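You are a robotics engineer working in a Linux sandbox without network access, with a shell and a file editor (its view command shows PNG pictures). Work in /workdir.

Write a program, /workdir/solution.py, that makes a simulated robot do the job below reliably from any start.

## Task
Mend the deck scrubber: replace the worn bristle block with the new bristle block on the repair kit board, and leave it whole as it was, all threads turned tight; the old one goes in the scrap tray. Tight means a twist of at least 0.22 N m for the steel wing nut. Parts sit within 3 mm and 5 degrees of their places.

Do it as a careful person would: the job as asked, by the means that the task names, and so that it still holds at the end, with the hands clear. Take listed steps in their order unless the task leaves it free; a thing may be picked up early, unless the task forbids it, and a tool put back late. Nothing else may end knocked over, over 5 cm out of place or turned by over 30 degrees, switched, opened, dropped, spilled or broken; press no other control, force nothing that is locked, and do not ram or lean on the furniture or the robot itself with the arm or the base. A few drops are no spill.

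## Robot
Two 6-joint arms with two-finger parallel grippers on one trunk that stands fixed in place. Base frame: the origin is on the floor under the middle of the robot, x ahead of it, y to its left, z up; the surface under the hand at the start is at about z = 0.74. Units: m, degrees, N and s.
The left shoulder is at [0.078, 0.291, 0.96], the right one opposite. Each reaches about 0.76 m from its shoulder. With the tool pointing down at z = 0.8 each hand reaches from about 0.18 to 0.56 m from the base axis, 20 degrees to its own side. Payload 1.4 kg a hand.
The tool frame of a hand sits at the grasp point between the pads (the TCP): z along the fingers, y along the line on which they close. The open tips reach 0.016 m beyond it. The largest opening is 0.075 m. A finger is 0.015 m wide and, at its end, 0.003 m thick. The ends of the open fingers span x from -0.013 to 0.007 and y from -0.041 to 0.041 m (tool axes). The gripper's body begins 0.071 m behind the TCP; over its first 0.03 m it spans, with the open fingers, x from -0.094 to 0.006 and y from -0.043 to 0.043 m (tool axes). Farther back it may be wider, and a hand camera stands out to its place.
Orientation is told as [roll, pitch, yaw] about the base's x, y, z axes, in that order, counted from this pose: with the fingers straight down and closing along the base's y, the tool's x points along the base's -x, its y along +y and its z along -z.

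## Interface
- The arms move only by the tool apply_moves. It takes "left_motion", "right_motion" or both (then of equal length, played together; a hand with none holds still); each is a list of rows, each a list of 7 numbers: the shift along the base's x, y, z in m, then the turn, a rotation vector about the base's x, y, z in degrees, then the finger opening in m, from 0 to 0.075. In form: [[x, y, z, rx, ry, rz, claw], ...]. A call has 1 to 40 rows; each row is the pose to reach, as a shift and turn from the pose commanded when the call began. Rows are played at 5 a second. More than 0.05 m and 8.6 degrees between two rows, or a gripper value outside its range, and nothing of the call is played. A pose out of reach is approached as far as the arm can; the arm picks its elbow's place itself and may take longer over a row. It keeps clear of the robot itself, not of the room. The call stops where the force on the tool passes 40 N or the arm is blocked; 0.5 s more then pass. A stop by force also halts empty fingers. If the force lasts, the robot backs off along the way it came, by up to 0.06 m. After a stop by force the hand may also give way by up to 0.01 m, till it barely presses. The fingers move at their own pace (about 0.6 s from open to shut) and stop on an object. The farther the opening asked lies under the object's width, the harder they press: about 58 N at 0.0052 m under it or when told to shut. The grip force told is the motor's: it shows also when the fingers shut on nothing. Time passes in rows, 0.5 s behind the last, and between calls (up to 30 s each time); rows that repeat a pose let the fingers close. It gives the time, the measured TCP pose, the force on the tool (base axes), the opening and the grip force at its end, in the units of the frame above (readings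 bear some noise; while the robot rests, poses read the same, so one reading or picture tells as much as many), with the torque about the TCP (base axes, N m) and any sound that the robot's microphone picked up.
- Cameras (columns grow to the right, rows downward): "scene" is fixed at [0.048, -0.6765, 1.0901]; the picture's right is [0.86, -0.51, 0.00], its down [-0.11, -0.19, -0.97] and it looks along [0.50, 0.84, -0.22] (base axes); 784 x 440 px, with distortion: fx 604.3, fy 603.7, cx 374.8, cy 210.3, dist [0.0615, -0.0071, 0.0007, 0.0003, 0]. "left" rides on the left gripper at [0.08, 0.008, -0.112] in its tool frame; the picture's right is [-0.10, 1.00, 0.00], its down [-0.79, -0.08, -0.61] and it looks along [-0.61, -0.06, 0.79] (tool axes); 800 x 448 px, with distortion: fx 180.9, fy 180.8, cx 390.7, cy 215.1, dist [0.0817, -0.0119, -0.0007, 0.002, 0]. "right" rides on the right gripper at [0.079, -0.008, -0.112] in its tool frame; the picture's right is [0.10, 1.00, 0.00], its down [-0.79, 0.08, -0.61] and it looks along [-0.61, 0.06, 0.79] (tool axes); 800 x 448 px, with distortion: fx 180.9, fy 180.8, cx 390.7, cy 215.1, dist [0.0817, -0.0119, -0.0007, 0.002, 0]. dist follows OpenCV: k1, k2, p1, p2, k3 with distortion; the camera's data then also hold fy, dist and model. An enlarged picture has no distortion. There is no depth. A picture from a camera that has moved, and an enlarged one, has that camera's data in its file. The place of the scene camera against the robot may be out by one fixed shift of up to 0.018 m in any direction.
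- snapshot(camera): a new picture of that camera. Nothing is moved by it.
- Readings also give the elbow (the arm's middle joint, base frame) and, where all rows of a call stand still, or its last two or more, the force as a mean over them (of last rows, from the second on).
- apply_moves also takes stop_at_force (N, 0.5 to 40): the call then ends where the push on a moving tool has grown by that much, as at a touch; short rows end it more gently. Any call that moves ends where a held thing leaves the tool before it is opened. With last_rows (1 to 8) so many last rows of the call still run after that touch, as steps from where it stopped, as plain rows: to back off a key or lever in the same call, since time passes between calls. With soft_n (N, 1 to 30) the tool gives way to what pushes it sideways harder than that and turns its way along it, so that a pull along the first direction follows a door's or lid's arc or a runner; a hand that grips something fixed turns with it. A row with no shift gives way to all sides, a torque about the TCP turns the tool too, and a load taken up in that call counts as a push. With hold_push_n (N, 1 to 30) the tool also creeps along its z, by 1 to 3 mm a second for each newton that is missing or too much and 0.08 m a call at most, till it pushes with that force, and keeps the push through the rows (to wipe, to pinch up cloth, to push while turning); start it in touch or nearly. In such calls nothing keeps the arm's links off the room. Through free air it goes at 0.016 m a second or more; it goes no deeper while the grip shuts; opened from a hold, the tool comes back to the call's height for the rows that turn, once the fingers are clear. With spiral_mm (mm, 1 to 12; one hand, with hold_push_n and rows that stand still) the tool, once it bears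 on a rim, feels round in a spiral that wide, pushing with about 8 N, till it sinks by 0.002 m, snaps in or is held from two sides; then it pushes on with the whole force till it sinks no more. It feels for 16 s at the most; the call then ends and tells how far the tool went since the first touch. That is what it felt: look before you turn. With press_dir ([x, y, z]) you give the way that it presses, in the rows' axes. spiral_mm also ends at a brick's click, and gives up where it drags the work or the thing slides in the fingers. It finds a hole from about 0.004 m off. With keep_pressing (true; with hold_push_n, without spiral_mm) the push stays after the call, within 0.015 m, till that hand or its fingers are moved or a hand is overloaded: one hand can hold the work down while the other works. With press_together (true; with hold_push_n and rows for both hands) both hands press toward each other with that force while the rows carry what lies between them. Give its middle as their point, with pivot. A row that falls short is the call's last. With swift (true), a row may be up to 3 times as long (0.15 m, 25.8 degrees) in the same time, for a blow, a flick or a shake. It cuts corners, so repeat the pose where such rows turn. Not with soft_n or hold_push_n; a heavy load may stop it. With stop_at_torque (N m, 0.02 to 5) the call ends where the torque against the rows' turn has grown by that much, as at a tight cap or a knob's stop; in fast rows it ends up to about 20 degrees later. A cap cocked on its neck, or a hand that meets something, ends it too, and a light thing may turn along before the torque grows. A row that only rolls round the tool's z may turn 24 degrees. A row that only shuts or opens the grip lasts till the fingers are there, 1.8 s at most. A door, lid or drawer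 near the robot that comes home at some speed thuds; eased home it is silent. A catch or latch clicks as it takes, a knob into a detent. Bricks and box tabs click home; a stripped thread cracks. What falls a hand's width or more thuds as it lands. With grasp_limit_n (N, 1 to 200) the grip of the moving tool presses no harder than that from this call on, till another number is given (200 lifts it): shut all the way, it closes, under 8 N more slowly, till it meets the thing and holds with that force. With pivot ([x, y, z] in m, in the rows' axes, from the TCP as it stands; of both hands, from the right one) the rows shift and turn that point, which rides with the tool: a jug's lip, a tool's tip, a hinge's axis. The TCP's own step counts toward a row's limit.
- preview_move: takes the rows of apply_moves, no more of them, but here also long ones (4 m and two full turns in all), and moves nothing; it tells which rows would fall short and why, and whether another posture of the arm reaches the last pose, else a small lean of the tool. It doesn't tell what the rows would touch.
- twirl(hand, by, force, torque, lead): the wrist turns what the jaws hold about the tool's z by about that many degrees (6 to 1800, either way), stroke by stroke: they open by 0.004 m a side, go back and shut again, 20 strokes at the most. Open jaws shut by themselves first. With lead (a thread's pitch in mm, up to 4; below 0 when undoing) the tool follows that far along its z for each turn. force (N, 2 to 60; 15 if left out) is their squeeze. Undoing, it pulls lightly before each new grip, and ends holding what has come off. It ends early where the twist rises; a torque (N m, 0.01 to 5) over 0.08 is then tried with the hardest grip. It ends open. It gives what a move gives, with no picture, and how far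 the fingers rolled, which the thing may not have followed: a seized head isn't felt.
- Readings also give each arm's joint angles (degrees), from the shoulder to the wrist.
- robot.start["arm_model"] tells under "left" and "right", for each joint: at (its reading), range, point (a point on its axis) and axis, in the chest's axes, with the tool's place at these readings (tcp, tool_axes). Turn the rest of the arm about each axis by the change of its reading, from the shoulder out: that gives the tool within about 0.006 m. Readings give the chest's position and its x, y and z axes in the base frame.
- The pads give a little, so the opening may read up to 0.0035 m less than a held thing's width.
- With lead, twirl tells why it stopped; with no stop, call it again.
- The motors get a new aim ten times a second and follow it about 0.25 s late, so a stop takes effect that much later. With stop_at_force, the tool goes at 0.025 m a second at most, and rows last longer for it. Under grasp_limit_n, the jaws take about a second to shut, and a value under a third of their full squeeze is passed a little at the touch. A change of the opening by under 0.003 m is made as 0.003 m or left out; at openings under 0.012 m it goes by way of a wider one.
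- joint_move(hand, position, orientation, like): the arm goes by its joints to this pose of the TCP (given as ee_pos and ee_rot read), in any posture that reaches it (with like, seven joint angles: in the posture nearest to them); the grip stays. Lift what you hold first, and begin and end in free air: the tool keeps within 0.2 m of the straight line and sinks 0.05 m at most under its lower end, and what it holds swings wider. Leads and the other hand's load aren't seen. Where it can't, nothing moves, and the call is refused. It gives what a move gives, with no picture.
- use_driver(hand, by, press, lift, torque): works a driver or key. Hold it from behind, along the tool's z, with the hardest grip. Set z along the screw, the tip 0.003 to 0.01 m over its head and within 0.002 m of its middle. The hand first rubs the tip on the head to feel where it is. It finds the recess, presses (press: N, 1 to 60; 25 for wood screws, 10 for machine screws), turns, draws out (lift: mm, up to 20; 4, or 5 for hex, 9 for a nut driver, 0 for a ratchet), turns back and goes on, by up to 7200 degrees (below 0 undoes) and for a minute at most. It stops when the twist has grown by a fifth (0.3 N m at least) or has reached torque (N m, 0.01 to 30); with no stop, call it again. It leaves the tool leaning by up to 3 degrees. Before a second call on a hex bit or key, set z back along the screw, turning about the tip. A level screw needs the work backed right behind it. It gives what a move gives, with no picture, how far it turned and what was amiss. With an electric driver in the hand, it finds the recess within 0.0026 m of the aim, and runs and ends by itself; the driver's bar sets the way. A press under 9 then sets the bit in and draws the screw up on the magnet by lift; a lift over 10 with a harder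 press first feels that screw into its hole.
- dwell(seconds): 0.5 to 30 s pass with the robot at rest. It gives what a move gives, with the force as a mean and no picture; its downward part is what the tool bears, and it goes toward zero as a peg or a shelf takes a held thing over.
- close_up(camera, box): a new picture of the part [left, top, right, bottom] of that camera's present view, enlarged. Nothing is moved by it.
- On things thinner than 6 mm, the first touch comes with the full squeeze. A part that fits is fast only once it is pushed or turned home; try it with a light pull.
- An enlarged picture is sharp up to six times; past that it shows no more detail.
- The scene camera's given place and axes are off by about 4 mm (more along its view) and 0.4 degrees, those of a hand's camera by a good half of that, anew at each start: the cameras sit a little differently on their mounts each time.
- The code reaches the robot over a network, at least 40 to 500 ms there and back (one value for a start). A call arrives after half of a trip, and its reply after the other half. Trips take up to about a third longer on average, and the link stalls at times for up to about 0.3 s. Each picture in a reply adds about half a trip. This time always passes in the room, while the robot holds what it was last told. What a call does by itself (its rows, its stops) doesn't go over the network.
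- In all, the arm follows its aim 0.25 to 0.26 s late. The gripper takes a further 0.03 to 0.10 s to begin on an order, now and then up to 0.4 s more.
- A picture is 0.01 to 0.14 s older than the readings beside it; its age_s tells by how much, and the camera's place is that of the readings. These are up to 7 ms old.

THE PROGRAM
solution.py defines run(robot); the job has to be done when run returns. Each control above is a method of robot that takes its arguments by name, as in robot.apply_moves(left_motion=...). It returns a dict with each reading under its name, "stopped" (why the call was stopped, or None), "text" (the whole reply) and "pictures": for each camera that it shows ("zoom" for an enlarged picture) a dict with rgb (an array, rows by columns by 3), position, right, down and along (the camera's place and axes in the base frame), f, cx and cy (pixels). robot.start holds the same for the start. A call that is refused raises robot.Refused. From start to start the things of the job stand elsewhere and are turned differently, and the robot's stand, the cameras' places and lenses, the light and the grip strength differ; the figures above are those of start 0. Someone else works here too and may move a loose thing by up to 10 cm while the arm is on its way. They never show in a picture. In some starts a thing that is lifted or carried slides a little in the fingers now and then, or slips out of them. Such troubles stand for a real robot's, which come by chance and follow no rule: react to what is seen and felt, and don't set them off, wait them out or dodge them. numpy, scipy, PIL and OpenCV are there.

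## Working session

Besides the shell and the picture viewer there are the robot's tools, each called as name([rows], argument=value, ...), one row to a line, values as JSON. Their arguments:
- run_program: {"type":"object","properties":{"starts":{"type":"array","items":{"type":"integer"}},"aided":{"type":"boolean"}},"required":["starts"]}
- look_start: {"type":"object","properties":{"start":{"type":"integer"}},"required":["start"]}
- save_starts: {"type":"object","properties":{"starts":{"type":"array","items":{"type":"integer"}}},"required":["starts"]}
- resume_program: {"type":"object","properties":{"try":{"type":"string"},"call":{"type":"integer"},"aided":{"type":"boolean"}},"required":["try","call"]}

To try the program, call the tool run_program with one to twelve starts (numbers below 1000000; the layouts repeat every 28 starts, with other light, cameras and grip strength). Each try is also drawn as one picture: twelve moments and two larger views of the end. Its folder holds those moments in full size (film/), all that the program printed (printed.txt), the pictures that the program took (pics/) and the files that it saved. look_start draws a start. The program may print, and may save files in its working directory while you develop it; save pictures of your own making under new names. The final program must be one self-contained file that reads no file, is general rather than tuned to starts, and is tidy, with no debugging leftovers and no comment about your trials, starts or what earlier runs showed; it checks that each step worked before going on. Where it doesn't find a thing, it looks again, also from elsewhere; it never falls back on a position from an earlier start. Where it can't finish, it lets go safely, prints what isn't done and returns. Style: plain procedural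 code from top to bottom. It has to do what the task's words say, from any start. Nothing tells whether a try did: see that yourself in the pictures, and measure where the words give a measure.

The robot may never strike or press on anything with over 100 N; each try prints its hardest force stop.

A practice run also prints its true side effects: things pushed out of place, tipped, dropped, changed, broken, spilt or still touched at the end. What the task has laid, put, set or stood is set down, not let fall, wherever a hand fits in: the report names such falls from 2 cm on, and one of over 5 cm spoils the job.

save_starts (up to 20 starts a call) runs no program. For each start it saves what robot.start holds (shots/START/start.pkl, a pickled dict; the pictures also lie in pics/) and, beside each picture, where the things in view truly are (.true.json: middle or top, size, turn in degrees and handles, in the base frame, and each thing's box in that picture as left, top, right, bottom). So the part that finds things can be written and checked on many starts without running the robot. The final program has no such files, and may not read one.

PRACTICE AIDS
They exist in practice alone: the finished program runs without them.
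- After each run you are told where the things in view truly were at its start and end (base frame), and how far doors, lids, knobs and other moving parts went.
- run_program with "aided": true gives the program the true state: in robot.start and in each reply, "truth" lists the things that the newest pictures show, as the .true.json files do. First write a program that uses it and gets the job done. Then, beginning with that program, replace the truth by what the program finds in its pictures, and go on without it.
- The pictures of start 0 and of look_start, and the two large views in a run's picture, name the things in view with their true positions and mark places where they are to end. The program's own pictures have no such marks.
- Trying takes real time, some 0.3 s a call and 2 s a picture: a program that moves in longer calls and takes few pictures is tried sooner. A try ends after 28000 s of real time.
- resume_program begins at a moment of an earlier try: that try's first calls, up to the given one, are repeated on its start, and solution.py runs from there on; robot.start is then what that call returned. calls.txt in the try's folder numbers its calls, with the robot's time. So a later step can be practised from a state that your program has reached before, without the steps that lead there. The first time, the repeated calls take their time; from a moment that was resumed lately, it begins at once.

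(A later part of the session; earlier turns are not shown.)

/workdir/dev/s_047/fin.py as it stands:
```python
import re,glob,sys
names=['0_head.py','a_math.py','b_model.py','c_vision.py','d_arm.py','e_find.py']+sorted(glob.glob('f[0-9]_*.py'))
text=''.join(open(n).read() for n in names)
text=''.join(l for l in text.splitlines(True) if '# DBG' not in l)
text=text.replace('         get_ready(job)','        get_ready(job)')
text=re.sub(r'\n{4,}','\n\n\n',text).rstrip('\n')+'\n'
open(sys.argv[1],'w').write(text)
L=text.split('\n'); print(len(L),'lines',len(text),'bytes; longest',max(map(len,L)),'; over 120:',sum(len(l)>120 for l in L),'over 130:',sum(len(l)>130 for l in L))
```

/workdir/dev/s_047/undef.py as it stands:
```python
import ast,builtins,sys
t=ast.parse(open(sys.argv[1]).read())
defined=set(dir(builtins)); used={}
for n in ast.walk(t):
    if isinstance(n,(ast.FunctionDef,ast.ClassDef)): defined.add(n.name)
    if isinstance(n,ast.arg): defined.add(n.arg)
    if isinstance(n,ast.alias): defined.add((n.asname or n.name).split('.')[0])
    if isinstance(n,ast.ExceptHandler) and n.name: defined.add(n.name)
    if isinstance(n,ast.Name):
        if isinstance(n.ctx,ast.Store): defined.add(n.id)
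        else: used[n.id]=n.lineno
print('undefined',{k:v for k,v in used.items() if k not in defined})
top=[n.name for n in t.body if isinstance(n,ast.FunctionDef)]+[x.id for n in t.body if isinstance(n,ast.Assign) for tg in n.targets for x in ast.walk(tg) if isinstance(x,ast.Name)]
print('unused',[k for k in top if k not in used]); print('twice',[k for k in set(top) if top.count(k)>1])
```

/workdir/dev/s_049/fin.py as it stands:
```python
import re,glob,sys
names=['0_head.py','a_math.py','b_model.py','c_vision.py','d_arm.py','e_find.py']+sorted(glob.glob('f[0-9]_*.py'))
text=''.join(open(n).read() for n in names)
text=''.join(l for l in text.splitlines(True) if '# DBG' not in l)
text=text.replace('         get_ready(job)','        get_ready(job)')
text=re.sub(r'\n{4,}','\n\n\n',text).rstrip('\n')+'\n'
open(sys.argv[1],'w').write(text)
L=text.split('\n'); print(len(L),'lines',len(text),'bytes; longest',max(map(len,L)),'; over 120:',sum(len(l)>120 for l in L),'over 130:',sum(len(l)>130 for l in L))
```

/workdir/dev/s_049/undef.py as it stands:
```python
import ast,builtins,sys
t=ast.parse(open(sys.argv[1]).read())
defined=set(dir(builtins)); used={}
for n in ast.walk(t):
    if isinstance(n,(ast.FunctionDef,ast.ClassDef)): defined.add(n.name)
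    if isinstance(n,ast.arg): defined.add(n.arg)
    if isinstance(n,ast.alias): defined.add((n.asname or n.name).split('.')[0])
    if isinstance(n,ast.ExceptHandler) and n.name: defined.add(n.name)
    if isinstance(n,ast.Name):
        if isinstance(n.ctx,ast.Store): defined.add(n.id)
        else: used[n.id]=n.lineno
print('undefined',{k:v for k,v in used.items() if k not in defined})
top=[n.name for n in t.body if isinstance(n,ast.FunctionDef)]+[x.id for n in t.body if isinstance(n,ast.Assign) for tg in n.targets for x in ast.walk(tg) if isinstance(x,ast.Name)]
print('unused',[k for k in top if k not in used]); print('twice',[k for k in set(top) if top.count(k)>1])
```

```bash
cd /workdir/dev/s; python3 fin.py /tmp/final.py && python3 undef.py /tmp/final.py; sed -n 1,520p /tmp/final.py
```

```text
1831 lines 77525 bytes; longest 120 ; over 120: 0 over 130: 0
undefined {}
unused []
twice []
"""Mend the deck scrubber.

The wing nut and the clamp bar come off, the worn bristle block goes into the scrap tray, the new one is slid into its
slot, the bar goes back and the nut is turned tight. The joint readings are too coarse for such small parts, so before
each grip a hand fits the known shapes of the parts to a picture from its own camera.

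Lengths are in mm and angles in degrees. Poses are 4 x 4 matrices, mostly in the holder's frame: its origin is on the
kit board under the stud, x points along the slots to their closed end, and y to the left along the clamp bar.
"""

from contextlib import suppress
from types import SimpleNamespace

import cv2
import numpy as np
from scipy.optimize import linprog
from scipy.spatial import ConvexHull
from scipy.spatial.transform import Rotation


class Trouble(Exception):
    """A step did not work."""


# ---------------------------------------------------------------- poses

DOWN = np.diag([-1.0, 1.0, -1.0])
FINGERTIP, TIP_CORNER = (0, 0, 16), (6.3, 0, 16)


def rotation(vector):
    return Rotation.from_rotvec(vector, degrees=True).as_matrix()


def rotation_vector(matrix):
    return Rotation.from_matrix(matrix).as_rotvec(degrees=True)


def pose(matrix=np.eye(3), point=(0, 0, 0)):
    result = np.eye(4)
    result[:3, :3], result[:3, 3] = matrix, point
    return result


def inverse(T):
    return pose(T[:3, :3].T, -T[:3, :3].T @ T[:3, 3])


def carry(T, points):
    return np.asarray(points, float) @ T[:3, :3].T + T[:3, 3]


def place(x=0, y=0, z=0, yaw=0):
    return pose(rotation([0, 0, yaw]), (x, y, z))


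def raised(T, height):
    return place(z=height) @ T


def level(T, height):
    return place(*T[:2, 3], height, heading(T))


def twist(six):
    return pose(rotation(six[3:]), six[:3])


def untwist(T):
    return np.r_[T[:3, 3], rotation_vector(T[:3, :3])]


def difference(A, B):
    """Shift and turn that lead from pose A to pose B, in the outer frame."""
    return np.r_[B[:3, 3] - A[:3, 3], rotation_vector(B[:3, :3] @ A[:3, :3].T)]


def moved(T, six):
    return pose(rotation(six[3:]) @ T[:3, :3], T[:3, 3] + six[:3])


def heading(T):
    return np.degrees(np.arctan2(T[1, 0], T[0, 0]))


def wrap(angle, period=360):
    return (angle + period / 2) % period - period / 2


def square(matrix):
    u, _, vt = np.linalg.svd(matrix)
    return u @ vt


def tool(point, yaw=0, lean=0, roll=0, at=FINGERTIP):
    """Tool pose with its point `at` on `point`; the fingers' fins face `yaw` and the tips lead by `lean`."""
    R = rotation([0, 0, yaw]) @ rotation([roll, 0, 0]) @ rotation([0, -lean, 0]) @ DOWN
    return pose(R, np.asarray(point, float) - R @ at)


def attitude(T):
    """A tool pose as fingertip, tilt and yaw, which can be blended."""
    x, y, z, w = Rotation.from_matrix(T[:3, :3] @ DOWN).as_quat()
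    yaw = wrap(2 * np.degrees(np.arctan2(z, w)))
    return np.r_[carry(T, FINGERTIP), rotation_vector(rotation([0, 0, -yaw]) @ T[:3, :3] @ DOWN)[:2], yaw]


def from_attitude(six):
    R = rotation([0, 0, six[5]]) @ rotation([*six[3:5], 0]) @ DOWN
    return pose(R, six[:3] - R @ FINGERTIP)


# ---------------------------------------------------------------- arm kinematics

JOINTS = [0, 1, 3, 4, 5, 6]


def arm_model(start, name):
    model = start['arm_model'][name]
    chest = pose(square(np.array(start['chest axes']).T), np.array(start['chest position']) * 1000)
    axes = np.array(model['axis'])[JOINTS] @ chest[:3, :3].T
    return SimpleNamespace(
        rest=np.array(model['at'])[JOINTS], limits=np.array(model['range'])[JOINTS],
        points=carry(chest, np.array(model['point'])[JOINTS] * 1000), axes=axes / np.linalg.norm(axes, axis=1)[:, None],
        tool=chest @ pose(square(np.array(model['tool_axes']).T), np.array(model['tcp']) * 1000))


def forward(arm, angles):
    """Tool pose at these joint angles, and its change per degree of each joint."""
    T, axes, points = np.eye(4), [], []
    for R, axis, point in zip(rotation(arm.axes * (angles - arm.rest)[:, None]), arm.axes, arm.points):
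        axes.append(T[:3, :3] @ axis)
        points.append(carry(T, point))
        T = T @ pose(R, point - R @ point)
    T = T @ arm.tool
    return T, np.vstack([np.radians(np.cross(axes, T[:3, 3] - points)).T, np.transpose(axes)])


def backward(arm, goal, angles, limits):
    """Joint angles within the limits for a tool pose, and by how much they miss it."""
    weight = np.array([1, 1, 1, 3, 3, 3])
    for _ in range(40):
        T, J = forward(arm, angles)
        miss = difference(T, goal) * weight
        if np.linalg.norm(miss) < 0.01:
            break
        J = J * weight[:, None]
        step = np.linalg.solve(J.T @ J + 0.003 * np.eye(6), J.T @ miss)
        angles = np.clip(angles + step * min(1, 20 / np.abs(step).max()), *limits.T)
    return angles, np.linalg.norm(miss)


# ---------------------------------------------------------------- shapes, as lists of convex solids

def solid(points, colour='', edges=True):
    points = np.asarray(points, float)
    hull = ConvexHull(points)
    normals = hull.equations[:, :3]
    found = [(*np.delete(facet, k), i, j) for i, facet in enumerate(hull.simplices)
             for k, j in enumerate(hull.neighbors[i]) if j > i and normals[i] @ normals[j] < 0.99999]
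    a, b, i, j = np.transpose(found)
    return SimpleNamespace(
        points=points, planes=np.unique(hull.equations.round(5) + 0.0, axis=0), colour=colour, edges=edges,
        a=points[a], b=points[b], left=normals[i], right=normals[j], sharp=(normals[i] * normals[j]).sum(1) < 0.85)


def corners(shape):
    return np.vstack([body.points for body in shape])


def prism(outline, bottom, top, colour='', edges=True):
    return solid([(x, y, z) for z in (bottom, top) for x, y in outline], colour, edges)


def cuboid(x0, x1, y0, y1, bottom, top, colour='', edges=True):
    return prism([(x0, y0), (x1, y0), (x1, y1), (x0, y1)], bottom, top, colour, edges)


def post(y, rings, colour=''):
    turns = np.arange(20) * np.pi / 10
    return solid([(r * np.cos(t), y + r * np.sin(t), z) for r, z in rings for t in turns], colour)


def mirrored(half, y=0):
    return [(x, y + side * width) for x, width in half for side in (-1, 1)]


def block_shape(colour, bristles, height):
    """Origin under the middle of the flange; x points to the end that goes in first."""
    tufts = [(x, y, z) for z, half in ((23.85, [(-19, 15.5), (38, 15.5)]), (height, [(-20.5, 17.5), (39.5, 17.5)]))
             for x, y in mirrored(half)]
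    return [prism(mirrored([(-40, 21.5), (37, 21.5), (40, 18.5)]), 0, 5.6, colour),
            cuboid(-20.2, 38.9, -16.45, 16.45, 5.6, 23.85, colour), solid(tufts, bristles, False)]


def finger_shape(opening, margin=0.0):
    """Both fingers in the tool frame: their ends alone, or with a margin the whole gripper as a screen."""
    end = [(6.3, 0.33, 15.6), (6.3, 1.4, 16.1), (6.3, 3, 15.6), (-5.7, 0.33, 15.6), (-5.7, 3, 15.6),
           (6.5, 2.1, -10), (6.5, 7.4, -10), (-32, 2.1, -10), (-32, 4.1, -10)]
    root = end[5:] + [(7, 4, -71), (7, 23, -55), (-95, 4, -71), (-75, 21, -55)]
    pad = np.array([(x, y, z) for x in (-1, 1) for y in (-1, 1) for z in (-1, 1)]) * margin
    pieces = [(np.array(piece)[:, None] + pad).reshape(-1, 3) for piece in ([end, root] if margin else [end])]
    return [solid((piece + (0, opening / 2, 0)) * (1, side, 1), 'dark', not margin)
            for piece in pieces for side in (-1, 1)]


PLATE_TOP, BAR_SEAT, BAR_THICK, STUD_TOP, PIN_Y = 11.8, 17.5, 10.95, 39.5, 113.0
SLOTS, SEATED_X, TRAY_FLOOR, TABLE_TOP = (-84, -28, 28, 84), 34.0, 4.0, -9.0
NUT_SEAT, BOARD_LEVEL = BAR_SEAT + BAR_THICK, 749.0

HOLDER = [cuboid(-35.9, 77.8, -122, 122, 0, PLATE_TOP), cuboid(74, 78.7, -122, 122, PLATE_TOP, 21.5),
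          post(0, [(4, PLATE_TOP), (4, STUD_TOP - 1.5), (2.8, STUD_TOP)])]
HOLDER += [post(y, [(3, PLATE_TOP), (3, 31.6), (1.9, 33.7)]) for y in (-PIN_Y, PIN_Y)]
HOLDER += [prism(mirrored(half, y), bottom, top) for y in (-112, -56, 0, 56, 112) for half, bottom, top in (
    ([(21.1, 7.6), (25, 9.7), (74, 9.7)], 18.7, 21.45), ([(14.1, 2.8), (18.3, 5.8), (74, 5.8)], PLATE_TOP, 18.7))]
BOARD = [cuboid(-91.1, 118.2, -310, 310, -9, 0, 'wood')]
BOARD += [cuboid(x, x + a, side * 123.65 + side * b, side * 131.2, 0, 5.9) for side in (-1, 1)
          for x, a, b in ((-45, 7.55, -23.85), (-45, 31.4, 0), (87.85, -7.55, -23.85), (87.85, -31.4, 0))]
BAR = [cuboid(-11, 11, -122, 122, 0, BAR_THICK, 'red')]
BAR += [post(y, [(r, BAR_THICK), (r, BAR_THICK + 0.02)], 'dark') for y, r in ((-PIN_Y, 4.5), (0, 5.2), (PIN_Y, 4.5))]
TRAY = [cuboid(*sides, 0, top, 'orange', False) for *sides, top in (
    (-75, 75, -60, 60, TRAY_FLOOR), (-75, -71, -60, 60, 28), (71, 75, -60, 60, 28),
    (-75, 75, -60, -56, 28), (-75, 75, 56, 60, 28))]
WING_OUTLINE = (7.5, 2.5), (7.5, 10.5), (12.7, 20.3), (17.5, 20.5), (19.5, 18), (18.2, 7)
NUT = [post(0, [(8.5, 0), (8.5, 10.5)])]
NUT += [solid([(x, side * r, z) for x in (-1.9, 1.9) for r, z in WING_OUTLINE]) for side in (-1, 1)]
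NEW_BLOCK, WORN_BLOCK = block_shape('blue', 'gold', 53.5), block_shape('grey', 'grey', 35.5)


# ---------------------------------------------------------------- fitting shapes to a picture
# A scene is a list of (shape, pose in the camera's frame).

WIDE_VIEW, WORK_VIEW = [190, 10, 590, 234], [220, 70, 560, 260]
LOW_VIEW, TIP_VIEW = [220, 130, 560, 320], [315, 150, 465, 234]
SHADES = dict(red=(16, -7, -9), blue=(-8, -2, 10), gold=(9, 1, -10), orange=(18, -2, -16), wood=(6, 0, -6),
              grey=(-5, -5, -3), dark=(-10, -10, -10))
HUES = dict(red=(358, 12, 0.22), orange=(21, 11, 0.42), gold=(42, 13, 0.5), blue=(217, 15, 0.3), grey=None)


def project(view, points):
    depth = np.maximum(points[..., 2], 0.1)
    x, y = points[..., 0] / depth, points[..., 1] / depth
    if 'dist' in view:
        k1, k2, p1, p2, k3 = view['dist']
        r2 = x * x + y * y
        gain = 1 + r2 * (k1 + r2 * (k2 + r2 * k3))
        x, y = x * gain + 2 * p1 * x * y + p2 * (r2 + 2 * x * x), y * gain + p1 * (r2 + 2 * y * y) + 2 * p2 * x * y
        x = np.where(r2 > 5.5, 1e3, x)
    return np.stack([view['cx'] + view['f'] * x, view['cy'] + view.get('fy', view['f']) * y], -1)


def camera_pose(view):
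    return pose(square(np.array([view['right'], view['down'], view['along']]).T), np.array(view['position']) * 1000)


def in_picture(view, points, border=4):
    pixels, (height, width) = project(view, points), view['rgb'].shape[:2]
    return (points[..., 2] > 20) & (pixels >= border).all(-1) & (pixels < (width - border, height - border)).all(-1)


def tint(view, colour):
    """How much each pixel has this colour, from 0 to 1. Dark backgrounds are not grey; glare in the tray is orange."""
    if colour not in view:
        smooth = cv2.GaussianBlur(view['rgb'].astype(np.float32) / 255, (0, 0), 0.8)
        hue, saturation, value = cv2.split(cv2.cvtColor(smooth, cv2.COLOR_RGB2HSV))
        if colour == 'grey':
            ramps = (0.52 - value / np.percentile(value, 90)) / 0.1, (0.07 - saturation * value) / 0.04
        else:
            middle, width, faintest = HUES[colour]
            ramps = (width - np.abs(wrap(hue - middle))) / 6, (saturation - faintest) / 0.1, (value - 0.12) / 0.06
        image = cv2.morphologyEx(np.clip(np.array(ramps) + 0.5, 0, 1).prod(0), cv2.MORPH_CLOSE, np.ones((9, 9)))
        if colour == 'grey':
            image = cv2.morphologyEx(image, cv2.MORPH_TOPHAT, np.ones((151, 151)))
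        if colour == 'orange':
            for blob in cv2.findContours(np.uint8(image > 0.4), cv2.RETR_EXTERNAL, cv2.CHAIN_APPROX_SIMPLE)[0]:
                cv2.fillConvexPoly(image, cv2.convexHull(blob), 1)
        view[colour] = image
    return view[colour]


def lookup(image, pixels):
    u, v = np.rint(pixels[..., 0]).astype(int), np.rint(pixels[..., 1]).astype(int)
    height, width = image.shape
    inside = (u >= 0) & (u < width) & (v >= 0) & (v < height)
    return np.where(inside, image[v.clip(0, height - 1), u.clip(0, width - 1)], 0)


def trace(scene, rays, shrink=0.0):
    """Depth (in ray lengths) and colour of the first solid on each ray from the camera."""
    depth, colour = np.full(len(rays), np.inf), np.full(len(rays), '', 'U8')
    for shape, T in scene:
        eye, local = inverse(T)[:3, 3], rays @ T[:3, :3]
        for body in shape:
            slope = body.planes[:, :3] @ local.T
            cut = -(body.planes[:, :3] @ eye + body.planes[:, 3] + shrink)[:, None] / np.where(slope == 0, 1e-12, slope)
            enter, leave = np.where(slope < 0, cut, 0).max(0), np.where(slope >= 0, cut, np.inf).min(0)
            hit = (enter < leave) & (enter < depth)
            depth[hit], colour[hit] = enter[hit], body.colour
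    return depth, colour


def outline(view, shape, T, screens, gap=6):
    """Points along the visible edges of a shape, and the edges' directions, in the shape's frame."""
    eye, starts, ends = inverse(T)[:3, 3], [], []
    for body in shape:
        if body.edges:
            left, right = ((body.left * (eye - body.a)).sum(1) > 0), ((body.right * (eye - body.a)).sum(1) > 0)
            drawn = (left != right) | (left & right & body.sharp)
            starts.append(body.a[drawn])
            ends.append(body.b[drawn])
    starts, along = np.vstack(starts), np.vstack(ends) - np.vstack(starts)
    lengths = np.linalg.norm(along, axis=1)
    counts = np.ceil(lengths / 0.7).astype(int)
    edge = np.repeat(np.arange(len(counts)), counts)
    stride = along[edge] / counts[edge, None]
    points = starts[edge] + stride * (np.arange(len(edge)) - (np.cumsum(counts) - counts)[edge] + 0.5)[:, None]
    run = np.linalg.norm(project(view, carry(T, points + stride)) - project(view, carry(T, points)), axis=1)
    seen = np.diff(np.cumsum(run * in_picture(view, carry(T, points))) // gap, prepend=0) > 0
    seen[seen] = trace([(shape, T)] + screens, carry(T, points[seen]), 0.2)[0] >= 1
    return points[seen], (along / lengths[:, None])[edge[seen]]


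def rays_through(view, pixels):
    return np.c_[(pixels - (view['cx'], view['cy'])) / view['f'], np.ones(len(pixels))]


def nearest_edges(view, scene, points, directions, reach):
    """For each outline point of the scene's first shape: the picture's edge near it, the way across, and a weight.

    Far off, only the step in colour that the scene foretells counts; close by, any edge that is not against it."""
    if 'smooth' not in view:
        view['smooth'] = cv2.GaussianBlur(np.sqrt(view['rgb'].astype(np.float32) / 255), (0, 0), 0.7)
    pixels = project(view, carry(scene[0][1], points))
    along = project(view, carry(scene[0][1], points + 0.1 * directions)) - pixels
    along /= np.linalg.norm(along, axis=1)[:, None] + 1e-12
    across = along[:, ::-1] * (-1, 1)
    sides = trace(scene, rays_through(view, np.vstack([pixels + 2 * across, pixels - 2 * across])))[1]
    foretold = np.subtract(*np.array([SHADES.get(side, (0, 0, 0)) for side in sides]).reshape(2, -1, 3)) / 100
    size = np.linalg.norm(foretold, axis=1)

    steps = np.arange(-reach - 1.5, reach + 1.51, 0.5)
    grid = pixels[:, None] + steps[:, None] * across[:, None]
    profile = sum(cv2.remap(view['smooth'], (grid + k * along[:, None]).astype(np.float32), None, cv2.INTER_LINEAR,
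                            borderMode=cv2.BORDER_REPLICATE) for k in range(-2, 3))
    change, steps = (profile[:, 4:] - profile[:, :-4]) / 10, steps[3:-3]
    agreed = (change * foretold[:, None]).sum(-1) / (size[:, None] + 1e-9)
    grey = change.mean(-1)
    strength = np.sqrt(grey ** 2 + 3 * ((change - grey[..., None]) ** 2).sum(-1)) * (agreed > -0.004)
    if reach > 4 and np.mean(size > 0.05) > 0.15:
        strength = 1.7 * agreed.clip(0) * (size > 0.05)[:, None]

    before, peak, after = strength[:, :-2], strength[:, 1:-1], strength[:, 2:]
    merit = np.where((peak >= before) & (peak > after), peak * np.exp(-0.5 * (steps / (0.7 * reach)) ** 2), 0)
    best = np.arange(len(points)), merit.argmax(1)
    before, peak, after = before[best], peak[best], after[best]
    vertex = 0.5 * (before - after) / np.minimum(before - 2 * peak + after, -1e-9)
    offset = steps[best[1]] + 0.5 * np.clip(vertex, -1, 1)
    return pixels + offset[:, None] * across, across, (merit[best] > 0) * np.clip((peak - 0.004) / 0.03, 0, 1)


def fit(view, shape, T, screens, reaches=(8, 5, 3, 2), spread=(20, 20, 20, 10, 10, 10), riders=()):
    """Pull a shape onto the picture's edges; `spread` is how far (mm, degrees) it may be from T in its own axes.

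    Screens and riders may hide it; the riders' poses count from the shape's. Gives the pose, the share of the visible
    outline that lies on edges, and the number of points on that outline."""
    first, stiffness = T, np.diag(1 / np.square(spread, dtype=float))
    for reach in reaches:
        others = screens + [(other, T @ where) for other, where in riders]
        points, directions = outline(view, shape, T, others, 10 if reach > 4 else 6)
        if len(points) < 8:
            return first, 0.0, 0
        found, across, weight = nearest_edges(view, [(shape, T)] + others, points, directions, reach)
        for power in (1, 1, 2, 2):
            misses = [((project(view, carry(T @ twist(step), points)) - found) * across).sum(1)
                      for step in np.eye(7, 6, -1) * 0.01]
            J = (np.array(misses[1:]) - misses[0]).T / 0.01
            trust = weight / (1 + (misses[0] / (0.3 * reach)) ** 2) ** power
            T = T @ twist(-np.linalg.solve(J.T @ (J * trust[:, None]) + stiffness,
                                           J.T @ (trust * misses[0]) + stiffness @ untwist(inverse(first) @ T)))
    return T, np.mean(np.minimum(2 * weight, 1) * np.exp(-0.5 * (misses[0] / 0.7) ** 2)), len(points)


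def best_fit(view, shape, guesses, screens, reaches, spread):
    """The best of the fits from several guesses, and its score."""
    fits = [fit(view, shape, guess, screens, reaches, spread) for guess in guesses]
    return max(fits, key=lambda found: found[1] * found[2] ** 0.5)[:2]


def around(T, distance):
    return [T @ place(x * distance, y * distance) for x, y in ((0, 0), (1, 0), (-1, 0), (0, 1), (0, -1))]


def evidence(view, colour, screens):
    """For each pixel, how much it speaks for this colour; nothing where a known thing is the cause."""
    neutral = 0.58 if colour == 'red' else 0.4
    image = ((tint(view, colour) - neutral) / (1 - neutral)).astype(np.float32)
    for shape, T in screens:
        for body in shape:
            points = carry(T, body.points)
            pixels = project(view, points)[(points[:, 2] > 5) & (np.abs(project(view, points)) < 5000).all(1)]
            if body.colour in (colour, 'dark') and len(pixels) > 2:
                cv2.fillConvexPoly(image, cv2.convexHull(pixels.astype(np.int32)), 0)
    return image


def coloured_points(view, shape, T, gap):
    """Points about `gap` apart on those faces of a shape at T that are turned to the camera, by colour."""
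    points = carry(T, corners(shape))
    sight = 100 * (points.mean(0) - inverse(view['frame'])[:3, 3])
    eye, sideways = points.mean(0) - sight, np.linalg.svd(sight[None])[2][1:]
    spans = (points - points.mean(0)) @ sideways.T
    grid = np.meshgrid(*[np.arange(low + gap / 2, high, gap) for low, high in zip(spans.min(0), spans.max(0))])
    rays = sight + np.stack(grid, -1).reshape(-1, 2) @ sideways
    depth, colours = trace([(shape, place(*-eye) @ T)], rays)
    return {colour: eye + rays[colours == colour] * depth[colours == colour, None]
            for colour in HUES if colour in colours}


def lattice(x, y, step):
    """Points on a level, up to x and y from the origin."""
    ticks = [np.arange(-(half // step), half // step + 1) * step for half in (x, y)]
    return np.stack(np.meshgrid(*ticks, [0]), -1).reshape(-1, 3)


def search(view, shape, T, screens, reach, step, turns):
    """Slide and turn a shape on its level to where its colours fit best. Gives the pose and its merit (up to 1)."""
    shifts = lattice(reach, reach, step)[:, None]
    images = {colour: evidence(view, colour, screens) for colour in HUES.keys() & {body.colour for body in shape}}
    size = np.ptp(corners(shape), axis=0)
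    found = []
    for turn in turns:
        turned = place(*T[:3, 3], turn) @ pose(T[:3, :3])
        patches = coloured_points(view, shape, turned, np.sqrt(size[0] * size[1]) / 15)
        score = sum(lookup(images[colour], project(view, carry(view['frame'], points + shifts))).sum(1)
                    for colour, points in patches.items())
        found.append((score.max(), place(*shifts[score.argmax(), 0]) @ turned, sum(map(len, patches.values()))))
    score, T, count = max(found, key=lambda entry: entry[0])
    return T, score / count


def edge_merits(view, shape, T, shifts):
    """For each shift of a shape from T, how well the picture's edges run along its outline."""
    if 'grain' not in view:
        grey = cv2.GaussianBlur(np.sqrt(view['rgb'].mean(2) / 255), (0, 0), 1)
        slope = np.gradient(grey, axis=1) + 1j * np.gradient(grey, axis=0)
        grain = -slope ** 2 / (np.abs(slope) ** 2 + 0.012 ** 2)
        view['grain'] = cv2.GaussianBlur(grain.real, (0, 0), 1) + 1j * cv2.GaussianBlur(grain.imag, (0, 0), 1)
    seen = view['frame'] @ T
    points, directions = outline(view, shape, seen, [], 4)
    along = (project(view, carry(seen, points + 0.1 * directions)) - project(view, carry(seen, points))) @ (1, 1j)
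    grain = lookup(view['grain'], project(view, carry(view['frame'], carry(T, points) + shifts[:, None])))
    return (grain * np.exp(-2j * np.angle(along))).real.sum(1) / (len(points) + 10)


def transformed(shape, T):
    return [solid(carry(T, body.points), body.colour, body.edges) for body in shape]


# ---------------------------------------------------------------- the hands: where they truly are, and moving them
# All goals are true tool poses in the holder's frame. Each hand learns from its own camera by how much its joints
# read wrong and where the holder stands (its `belief`: six joint offsets, then the holder's x, y, z and yaw).

DRIFT, SEEING_NOISE = np.array([0, 0, 0, 0.1, 0.1, 0.2, 1, 1, 1, 0.05]), np.array([0.3] * 3 + [0.15] * 3)


def ask(job, control, **arguments):
    try:
        return getattr(job.robot, control)(**arguments)
    except job.robot.Refused as refusal:
        raise Trouble('the robot refuses: %s' % refusal) from None


def read_pose(hand):
    reply = hand.job.reply
    R = Rotation.from_euler('xyz', reply[hand.name + '_ee_rot'], degrees=True).as_matrix() @ DOWN
    return pose(R, np.array(reply[hand.name + '_ee_pos']) * 1000)


def new_hand(job, name, side):
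    hand = SimpleNamespace(name=name, side=side, job=job, arm=arm_model(job.reply, name), mount=None, lost=True,
                           belief=np.zeros(10), doubt=np.diag(np.square([0, 1.5, 1.5, 3, 3, 3, 0, 0, 0, 0])),
                           trim=np.zeros(6), load=None, claw=75.0)
    hand.command = hand.aim = hand.goal = read_pose(hand)
    hand.last_seen = angles(hand)
    return hand


def angles(hand):
    return np.array(hand.job.reply[hand.name + '_joint angles'])[JOINTS]


def opening(hand):
    return hand.job.reply[hand.name + '_gripper_width'] * 1000


def holder_frame(hand):
    return place(*hand.belief[6:])


def true_pose(hand, belief=None):
    belief = hand.belief if belief is None else belief
    error = inverse(forward(hand.arm, angles(hand))[0]) @ forward(hand.arm, angles(hand) + belief[:6])[0]
    return inverse(place(*belief[6:])) @ read_pose(hand) @ error


def learn(hand, seen):
    """One step of a Kalman filter, from a tool pose that was seen."""
    hand.doubt += np.diag((DRIFT * (1 + np.linalg.norm(angles(hand) - hand.last_seen) / 50)) ** 2)
    hand.last_seen, before = angles(hand), hand.belief
    for _ in range(3):
        now = true_pose(hand)
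        J = np.array([difference(now, true_pose(hand, hand.belief + step)) for step in np.eye(10) * 0.01]).T / 0.01
        gain = hand.doubt @ J.T @ np.linalg.inv(J @ hand.doubt @ J.T + np.diag(SEEING_NOISE ** 2))
        hand.belief = before + gain @ (difference(now, seen) + J @ (hand.belief - before))
    hand.doubt = hand.doubt - gain @ J @ hand.doubt


def ease(hand, *goals):
    """The elbow's least bend at these goals, or 0 if one is out of reach. A stretched arm is unsteady."""
    margins = np.c_[hand.belief[:6].clip(min=0), hand.belief[:6].clip(max=0)] + np.outer([2, 2, 20, 3, 2, 1.5], [1, -1])
```

```bash
sed -n 520,960p /tmp/final.py
```

```text
    margins = np.c_[hand.belief[:6].clip(min=0), hand.belief[:6].clip(max=0)] + np.outer([2, 2, 20, 3, 2, 1.5], [1, -1])
    limits, least = hand.arm.limits + margins, 180
    for goal in goals:
        wanted = holder_frame(hand) @ goal
        seed = np.r_[hand.arm.rest[:5], np.clip(hand.side * attitude(wanted)[5] + 30, -100, 100)]
        joints, miss = backward(hand.arm, wanted, seed, limits)
        if miss > 0.5:
            return 0
        least = min(least, joints[2] - hand.belief[2])
    return least


def start_afresh(hand):
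    """Count further moves from where the hand has come to rest."""
    hand.command = hand.aim = read_pose(hand)
    hand.goal, hand.trim = true_pose(hand), np.zeros(6)


def play(hand, poses, **options):
    """Play a list of commanded poses. Tells whether the robot stopped early."""
    job = hand.job
    for first in range(0, len(poses), 40):
        rows = [np.r_[difference(hand.command, T), hand.claw] for T in poses[first:first + 40]]
        options[hand.name + '_motion'] = np.divide(rows, (1000, 1000, 1000, 1, 1, 1, 1000)).tolist()
        job.reply = ask(job, 'apply_moves', **options)
        hand.command = poses[first:first + 40][-1]
        stopped = job.reply['stopped'] or 'out of reach' in job.reply['text']
        if stopped:
            start_afresh(hand)
        if hand.load:
            hand.load.pose = true_pose(hand) @ hand.held
            if opening(hand) < hand.width / 2:
                lost, hand.load = hand.load, None
                lost.pose = resting(job, lost, lost.pose)
                raise lose(lost, 'slipped out of the fingers')
        if stopped:
            return True
    return False


def move(hand, *goals, step=10, turn=6, **options):
    """Go through the goals in rows of at most `step` mm and `turn` degrees, with the wrist's roll within its stops."""
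    joints, last, poses, stops = angles(hand) + hand.belief[:6], hand.command, [], hand.arm.limits[5] + (1.5, -1.5)
    for hand.goal in goals:
        wanted = holder_frame(hand) @ hand.goal
        joints = backward(hand.arm, wanted, joints, hand.arm.limits + [-10, 10])[0]
        readings = joints - hand.belief[:6]
        readings[5] = np.clip(readings[5], *stops)
        T, J = forward(hand.arm, readings)
        hand.aim = wanted @ inverse(forward(hand.arm, joints)[0]) @ T
        roll = readings[5] + hand.trim[3:] @ J[3:, 5]
        hand.trim -= (roll - np.clip(roll, *stops)) * J[:, 5]
        leg = difference(last, moved(hand.aim, hand.trim))
        count = max(1, int(np.ceil(max(np.linalg.norm(leg[:3]) / step, np.linalg.norm(leg[3:]) / turn) - 0.05)))
        poses += [moved(last, leg * (k + 1) / count) for k in range(count)]
        last = poses[-1]
    return play(hand, poses, **options)


def way(hand, start, goal, leg=np.inf):
    """Poses that take the fingertips straight from start to goal; the fins never swing past the robot's side."""
    frame = holder_frame(hand)
    a, b = attitude(frame @ start), attitude(frame @ goal)
    count = int(max(np.linalg.norm((b - a)[:3]) // leg, np.linalg.norm((b - a)[3:]) // 7.5)) + 1
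    return [inverse(frame) @ from_attitude(a + (b - a) * (k + 1) / count) for k in range(count)]


def from_shoulder(hand, T):
    return (T[:3, 3] - carry(inverse(holder_frame(hand)), hand.arm.points[0]))[:2]


def within_reach(hand, T, bend=33, most=130):
    """The tool pose T, up to `most` nearer to the shoulder if the elbow would else be bent too little."""
    out = from_shoulder(hand, T)
    nearer = (place(*-out * distance / np.linalg.norm(out)) @ T for distance in range(0, most, 6))
    return next((near for near in nearer if ease(hand, near) > bend), T)


def easy_way(hand, start, goal):
    return [within_reach(hand, T, 27, 45) for T in way(hand, start, goal)[:-1]] + [goal]


def travel(hand, *goals):
    """Go through free air, and back again if something is in the way."""
    hand.trim = np.zeros(6)
    for goal in goals:
        start = true_pose(hand)
        move(hand, *easy_way(hand, start, goal), step=35, turn=8)
        miss = difference(true_pose(hand), goal)
        if np.linalg.norm(miss[:3]) > 18 or np.linalg.norm(miss[3:]) > 7:
            move(hand, *easy_way(hand, hand.goal, start), step=35, turn=8)
            start_afresh(hand)
            raise Trouble('the %s hand does not get where it has to go' % hand.name)
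    for _ in range(3):
        if np.linalg.norm(shortfall(hand)[:2]) > 5:
            correct(hand, 0.7)
            move(hand, hand.goal)


def at_least(T, height):
    """The tool pose T with the fingertips at this height at least."""
    return raised(T, max(0, height - carry(T, FINGERTIP)[2]))


def way_up(hand, T):
    """Poses that lead from T to above everything on the board."""
    high = within_reach(hand, at_least(T, 92))
    return [at_least(T, 70), high] if carry(T, FINGERTIP)[2] < 65 and np.abs(high - T)[:2, 3].max() > 1 else [high]


def rise(hand):
    if carry(true_pose(hand), FINGERTIP)[2] < 85:
        travel(hand, *way_up(hand, true_pose(hand)))


def fly(hand, goal):
    """Go to a goal by a way that leads over everything on the board."""
    if np.linalg.norm(difference(true_pose(hand), goal) / (20, 20, np.inf, 15, 15, 15)) > 1:
        rise(hand)
        if carry(goal, FINGERTIP)[2] < 85:
            travel(hand, *way_up(hand, goal)[::-1])
    travel(hand, goal)


def park(hand):
    """Take a hand up and back to its own side."""
    goal = inverse(holder_frame(hand)) @ tool((300, 330 * hand.side, 960), 0, 10)
    if np.linalg.norm(difference(true_pose(hand), goal)) > 30:
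        rise(hand)
        travel(hand, goal)


def jaws(hand, claw, force=200):
    hand.claw = claw
    play(hand, [hand.command] * 3, grasp_limit_n=force)
    return opening(hand)


def shortfall(hand):
    """By how much the soft joints miss their aim, along the holder's axes."""
    return difference(read_pose(hand), hand.aim)[:3] @ holder_frame(hand)[:3, :3]


def correct(hand, gain):
    """Make up for the shortfall in later moves."""
    hand.trim += gain * np.clip(difference(read_pose(hand), hand.aim), -5, 5)


def settle(hand, goal, within=0.6):
    """Creep up on a goal in free air."""
    for _ in range(6):
        move(hand, goal)
        if np.linalg.norm(shortfall(hand) * (1, 1, 0.4)) < within:
            return
        correct(hand, 0.4)


def descend(hand, goal):
    """Come down on a goal in stages, each of which corrects the one before. Tells whether the hand got there."""
    for height, gain in ((11, 0.8), (0, 0.8), (0, 0.6), (0, 0.6)):
        correct(hand, gain)
        move(hand, raised(goal, height), step=5)
        above = true_pose(hand)[2, 3] - goal[2, 3]
        if height == 0 and not 2 < above < 5:
            break
    return above < 3


def grasp(hand, goal, width, force=200):
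    """Come down around a thing and shut the fingers. If they don't meet its width, open them and go back up."""
    claw, hover = hand.claw, hand.goal
    if descend(hand, goal) and abs(jaws(hand, 0, force) - width) < 1.8:
        return True
    jaws(hand, claw)
    travel(hand, hover)
    return False


def release(hand, claw, height):
    hand.load = None
    jaws(hand, claw)
    move(hand, raised(hand.goal, height))


# ---------------------------------------------------------------- looking

def new_part(job, name, shape, T, fixed=False):
    """A thing on the board with its pose in the holder's frame; a fixed one sits in the holder and helps to find it."""
    job.parts[name] = SimpleNamespace(name=name, shape=shape, pose=T, fixed=fixed, lost=False)
    return job.parts[name]


def known_parts(job, *without):
    return [part for part in job.parts.values() if not part.lost and all(part is not other for other in without)]


def lose(part, what):
    part.lost, part.fixed = True, False
    return Trouble('the %s %s' % (part.name, what))


def picture(hand, box):
    view = dict(ask(hand.job, 'close_up', camera=hand.name, box=box)['pictures']['zoom'])
    mount = inverse(camera_pose(view)) @ read_pose(hand) if hand.mount is None else hand.mount
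    view['frame'] = mount @ inverse(true_pose(hand))
    return view


def calibrate(hand):
    """Find the open fingertips against the bare table, which tells how the camera sits on its mount."""
    for y in (190, 100, 280):
        travel(hand, tool((410, y * hand.side, 945), 0, 25))
        view = picture(hand, TIP_VIEW)
        guesses = [guess for distance in (4, 8) for guess in around(view['frame'] @ true_pose(hand), distance)]
        mount, score = best_fit(view, finger_shape(opening(hand)), guesses, [],
                                (40, 24, 14, 8, 5, 3, 2), (4, 4, 4, 0.1, 0.1, 0.1))
        if score > 0.24:
            hand.mount = mount
            return
    raise Trouble('the %s camera does not show its fingers' % hand.name)


def hand_screens(hand, without=None):
    """What rides with the hand and hides the view."""
    load = [(hand.load.shape, hand.mount @ hand.held)] if hand.load and hand.load is not without else []
    return [(finger_shape(opening(hand), 1.5), hand.mount)] + load


def screens(hand, view, without):
    """Everything known that may hide a part from this hand's camera."""
    parts = known_parts(hand.job, without, hand.load)
    return [(part.shape, view['frame'] @ part.pose) for part in parts] + hand_screens(hand, without)


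def assembly(job):
    return [body for part in job.parts.values() if part.fixed for body in transformed(part.shape, part.pose)]


def register(hand, view, frame, far):
    """Fit the holder and all that sits in it; from far off first along with the board, on which it has some play."""
    fixed, fingers = assembly(hand.job), hand_screens(hand)
    loose = [(part.shape, part.pose) for part in known_parts(hand.job, hand.load) if not part.fixed]
    if far:
        on_board = [(shape, T) for shape, T in loose if shape is not BOARD]
        frame = fit(view, fixed + BOARD, frame, fingers, (20, 12, 7), riders=on_board)[0]
    return fit(view, fixed, frame, fingers, (5, 3, 2, 2) if far else (7, 5, 3, 2, 2), riders=loose)


def frame_guesses(hand, view):
    yield from around(view['frame'], 5) + around(view['frame'], 11)[1:]
    yield view['frame'] @ search(view, assembly(hand.job), place(), hand_screens(hand), 40, 4, range(-6, 7, 3))[0]


def align(hand, view):
    """Bring the view and the hand's belief into line with the holder, if enough of it shows. False if that fails."""
    if len(outline(view, assembly(hand.job), view['frame'], hand_screens(hand))[0]) < 240:
        return True
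    fits = [register(hand, view, view['frame'], False)]
    for guess in frame_guesses(hand, view):
        fits.append(register(hand, view, guess, True))
        frame, score, count = max(fits, key=lambda found: found[1] * (found[2] > 180))
        if len(fits) >= 3 and score > 0.47:
            break
    if score > 0.4 and count > 180:
        view['frame'] = frame
        learn(hand, inverse(frame) @ hand.mount)
    return view['frame'] is frame


def look(hand, box=WORK_VIEW):
    """A picture of the holder from where the hand is; a second one if the arm was not yet at rest."""
    for _ in range(2):
        view = picture(hand, box)
        if align(hand, view):
            return view
        hand.job.reply = ask(hand.job, 'dwell', seconds=1)
    hand.lost = True
    raise Trouble('the %s hand has lost sight of the holder' % hand.name)


def worn_slot(view):
    """The slot that shows no bright new bristles, if just one of them does."""
    points = [[(x, slot + y, 52) for x in range(25, 66, 10) for y in (-8, 0, 8)] for slot in SLOTS]
    brass = lookup(tint(view, 'gold'), project(view, carry(view['frame'], points))).mean(1)
    return SLOTS[brass.argmin()] if brass.min() < 0.2 and np.sort(brass)[1] > 0.4 else None


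def find_holder(hand):
    """Look for the holder from high up, by its colours and then by its edges."""
    job = hand.job
    for x, y in ((420, 45), (440, 110), (380, 0), (440, 200), (330, 160)):
        with suppress(Trouble):
            travel(hand, inverse(holder_frame(hand)) @ tool((x, y * hand.side, 958), 0, 15))
        view, fingers = picture(hand, WIDE_VIEW), hand_screens(hand)
        T = inverse(holder_frame(hand)) @ place(x + 30, 0, BOARD_LEVEL)
        for reach, step, turns in ((200, 10, range(-90, 91, 6)), (15, 3, range(-8, 9, 2))):
            T, merit = search(view, assembly(job), T, fingers, reach, step, turns)
        T = holder_frame(hand) @ T
        hand.belief[6:] = *T[:3, 3], heading(T)
        hand.doubt[6:, 6:] += np.diag(np.square([20, 20, 5, 4]))
        view['frame'] = hand.mount @ inverse(true_pose(hand))
        ends = carry(view['frame'], [(x, y, BAR_SEAT) for x in (0, 70) for y in (-PIN_Y, PIN_Y)])
        if merit > 0.1 and in_picture(view, ends).all() and align(hand, view) and (job.slot or worn_slot(view)):
            hand.lost = False
            return view
    raise Trouble('the scrubber is nowhere to be seen')


def take_turn(hand):
    """Get the other hand out of the way, and make sure that this one knows where the holder stands."""
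    park(hand.job.left if hand is hand.job.right else hand.job.right)
    if hand.lost:
        find_holder(hand)


def see(hand, view, part, guesses, spread, reaches=(10, 6, 3, 2)):
    """Fit a part to a view. Gives its pose and the score of the fit."""
    guesses = [view['frame'] @ guess for guess in guesses]
    T, score = best_fit(view, part.shape, guesses, screens(hand, view, part), reaches, spread)
    T = inverse(view['frame']) @ T
    return T, score


# ---------------------------------------------------------------- finding loose things

def heights(job, part, points):
    """How high the other things reach under these points."""
    far = 1e6
    scene = [(other.shape, raised(other.pose, -far)) for other in known_parts(job, part)]
    return np.maximum(far * (1 - trace(scene, np.c_[points[:, :2], np.full(len(points), -far)])[0]), TABLE_TOP)


def resting(job, part, T):
    """The pose in which a part comes to lie when it is let down at T: with its middle as low as its base allows."""
    base = lattice(*part.shape[0].points.max(0)[:2] * 0.88, 3)
    floor = heights(job, part, carry(level(T, 0), base))
    height, along, across = linprog([1, 0, 0], -np.c_[np.ones(len(base)), base[:, :2]], -floor, bounds=(None, None)).x
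    return level(T, height) @ pose(rotation(np.degrees(np.arctan([across, -along, 0]))))


def views_of(hand, part):
    """Pictures from above of the place where a part was, and then of the places beside it; each with its place."""
    x, y = from_shoulder(hand, part.pose)
    there = place(*part.pose[:2, 3], 0, np.degrees(np.arctan2(y, x)))
    for x, y in ((0, 0), (-30, 70), (-30, -70), (70, 0), (-80, 0)):
        fly(hand, within_reach(hand, there @ tool((x - 20, y, 125 if part.shape is NUT else 155), 0, 15)))
        view = picture(hand, WIDE_VIEW)
        align(hand, view)
        yield view, there @ place(x, y)


def turn_step(part):
    return 1600 / np.ptp(part.shape[0].points, axis=0).max()


def nearby(hand, view, part, T, flips=(0,)):
    """Where a part's colours fit best close to T, and the merit of that."""
    hiding, turns = screens(hand, view, part), np.arange(-4, 5) * 0.3 * turn_step(part)
    fits = [search(view, part.shape, T @ place(yaw=flip), hiding, 22, 2, turns) for flip in flips]
    return max(fits, key=lambda found: found[1])


def by_colour(hand, view, part, there):
    """Poses in which a coloured part may lie."""
    turns = np.arange(0, 360, turn_step(part))
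    T = search(view, part.shape, raised(there, 8), screens(hand, view, part), 150, 8, turns)[0]
    found = [nearby(hand, view, part, level(T, height), (0, 180)) for height in (0, 12, 25)]
    return [resting(hand.job, part, guess) for T, merit in found if merit > 0.2 for guess in around(T, 3)]


def by_edges(hand, view, part, there):
    """Poses in which a small steel part may lie."""
    shifts, found = lattice(60, 60, 1.5), []
    shifts[:, 2] = heights(hand.job, part, there[:3, 3] + shifts)
    shifts = shifts[shifts[:, 2] < NUT_SEAT + 1]
    for turn in range(0, 180, 12):
        T = place(*there[:3, 3], turn)
        merits = edge_merits(view, part.shape, T, shifts)
        found.append((merits.max(), place(*shifts[merits.argmax()]) @ T))
    return [T for _, T in sorted(found, key=lambda entry: -entry[0])[:8]]


def find(hand, part, means, least, *seats):
    """Look for a part that is not where it was thought to be; it may also sit in one of these seats."""
    for view, there in views_of(hand, part):
        guesses = [part.pose, *seats, *means(hand, view, part, there)]
        T, score = see(hand, view, part, guesses, (4, 4, 0.5, 1, 1, 4), (8, 5, 3, 2))
        if score > least:
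            part.pose, part.lost = T, False
            return
    raise Trouble('the %s is nowhere to be seen' % part.name)


# ---------------------------------------------------------------- carrying

def take(hand, part, grip, box, spread, put_away=None):
    """Note that the hand holds a part by this grip, how to see it there, and how to get rid of it after a mishap."""
    hand.load, hand.width, hand.grip, hand.held, part.fixed = part, opening(hand), grip, inverse(grip), False
    hand.box, hand.spread, hand.put_away = box, spread, put_away


def holding(hand, T):
    """The tool pose that has the held part at T. A part that has swung far in the fingers stays aslant, above T."""
    swing = rotation_vector((hand.grip @ hand.held)[:3, :3])
    slant = pose(rotation(swing * max(0, 1 - 10 / (np.linalg.norm(swing) + 1e-9))))
    return raised(T @ slant, -carry(slant, corners(hand.load.shape))[:, 2].min()) @ inverse(hand.held)


def see_load(hand):
    """Measure how the part sits in the fingers; it may have slid down or swung about them."""
    part, view, now = hand.load, picture(hand, hand.box), true_pose(hand)
    T, score = see(hand, view, part, around(now @ hand.held, 2), hand.spread)
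    if score < 0.5:
        tip = place(*FINGERTIP)
        swings = [tip @ pose(rotation([0, angle, 0])) @ inverse(tip) for angle in range(-30, 31, 15)]
        guesses = [raised(now @ swing @ hand.held, -drop) for swing in swings for drop in (0, 5, 10, 16)]
        T = see(hand, view, part, [T] + guesses, hand.spread)[0]
        T, score = see(hand, view, part, around(T, 2) + [raised(T, 3), raised(T, -3)], hand.spread)
    if score < 0.3:
        raise Trouble('the %s does not show in the fingers' % part.name)
    if score > 0.43 or np.linalg.norm(T[:3, 3] - part.pose[:3, 3]) > 8:
        hand.held = inverse(now) @ T
    part.pose = now @ hand.held


def check_grip(hand):
    """A part that has slid far in the fingers cannot be fitted; it has to be put down and taken anew."""
    slip = np.abs(untwist(hand.grip @ hand.held))
    if abs(opening(hand) - hand.width) > 1.2 or slip[:3].max() > 9 or slip[3:].max() > 15:
        raise Trouble('the %s has slid in the fingers' % hand.load.name)


def lift(hand, height):
    """Raise the held part, level, until all of it is about this high; under a load the joints trail by a good deal."""
    part, goal = hand.load, level(hand.load.pose, height)
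    for _ in range(5):
        move(hand, holding(hand, goal), step=4)
        align(hand, picture(hand, WORK_VIEW))
        see_load(hand)
        if carry(part.pose, corners(part.shape))[:, 2].min() > height - 3.5:
            return
```

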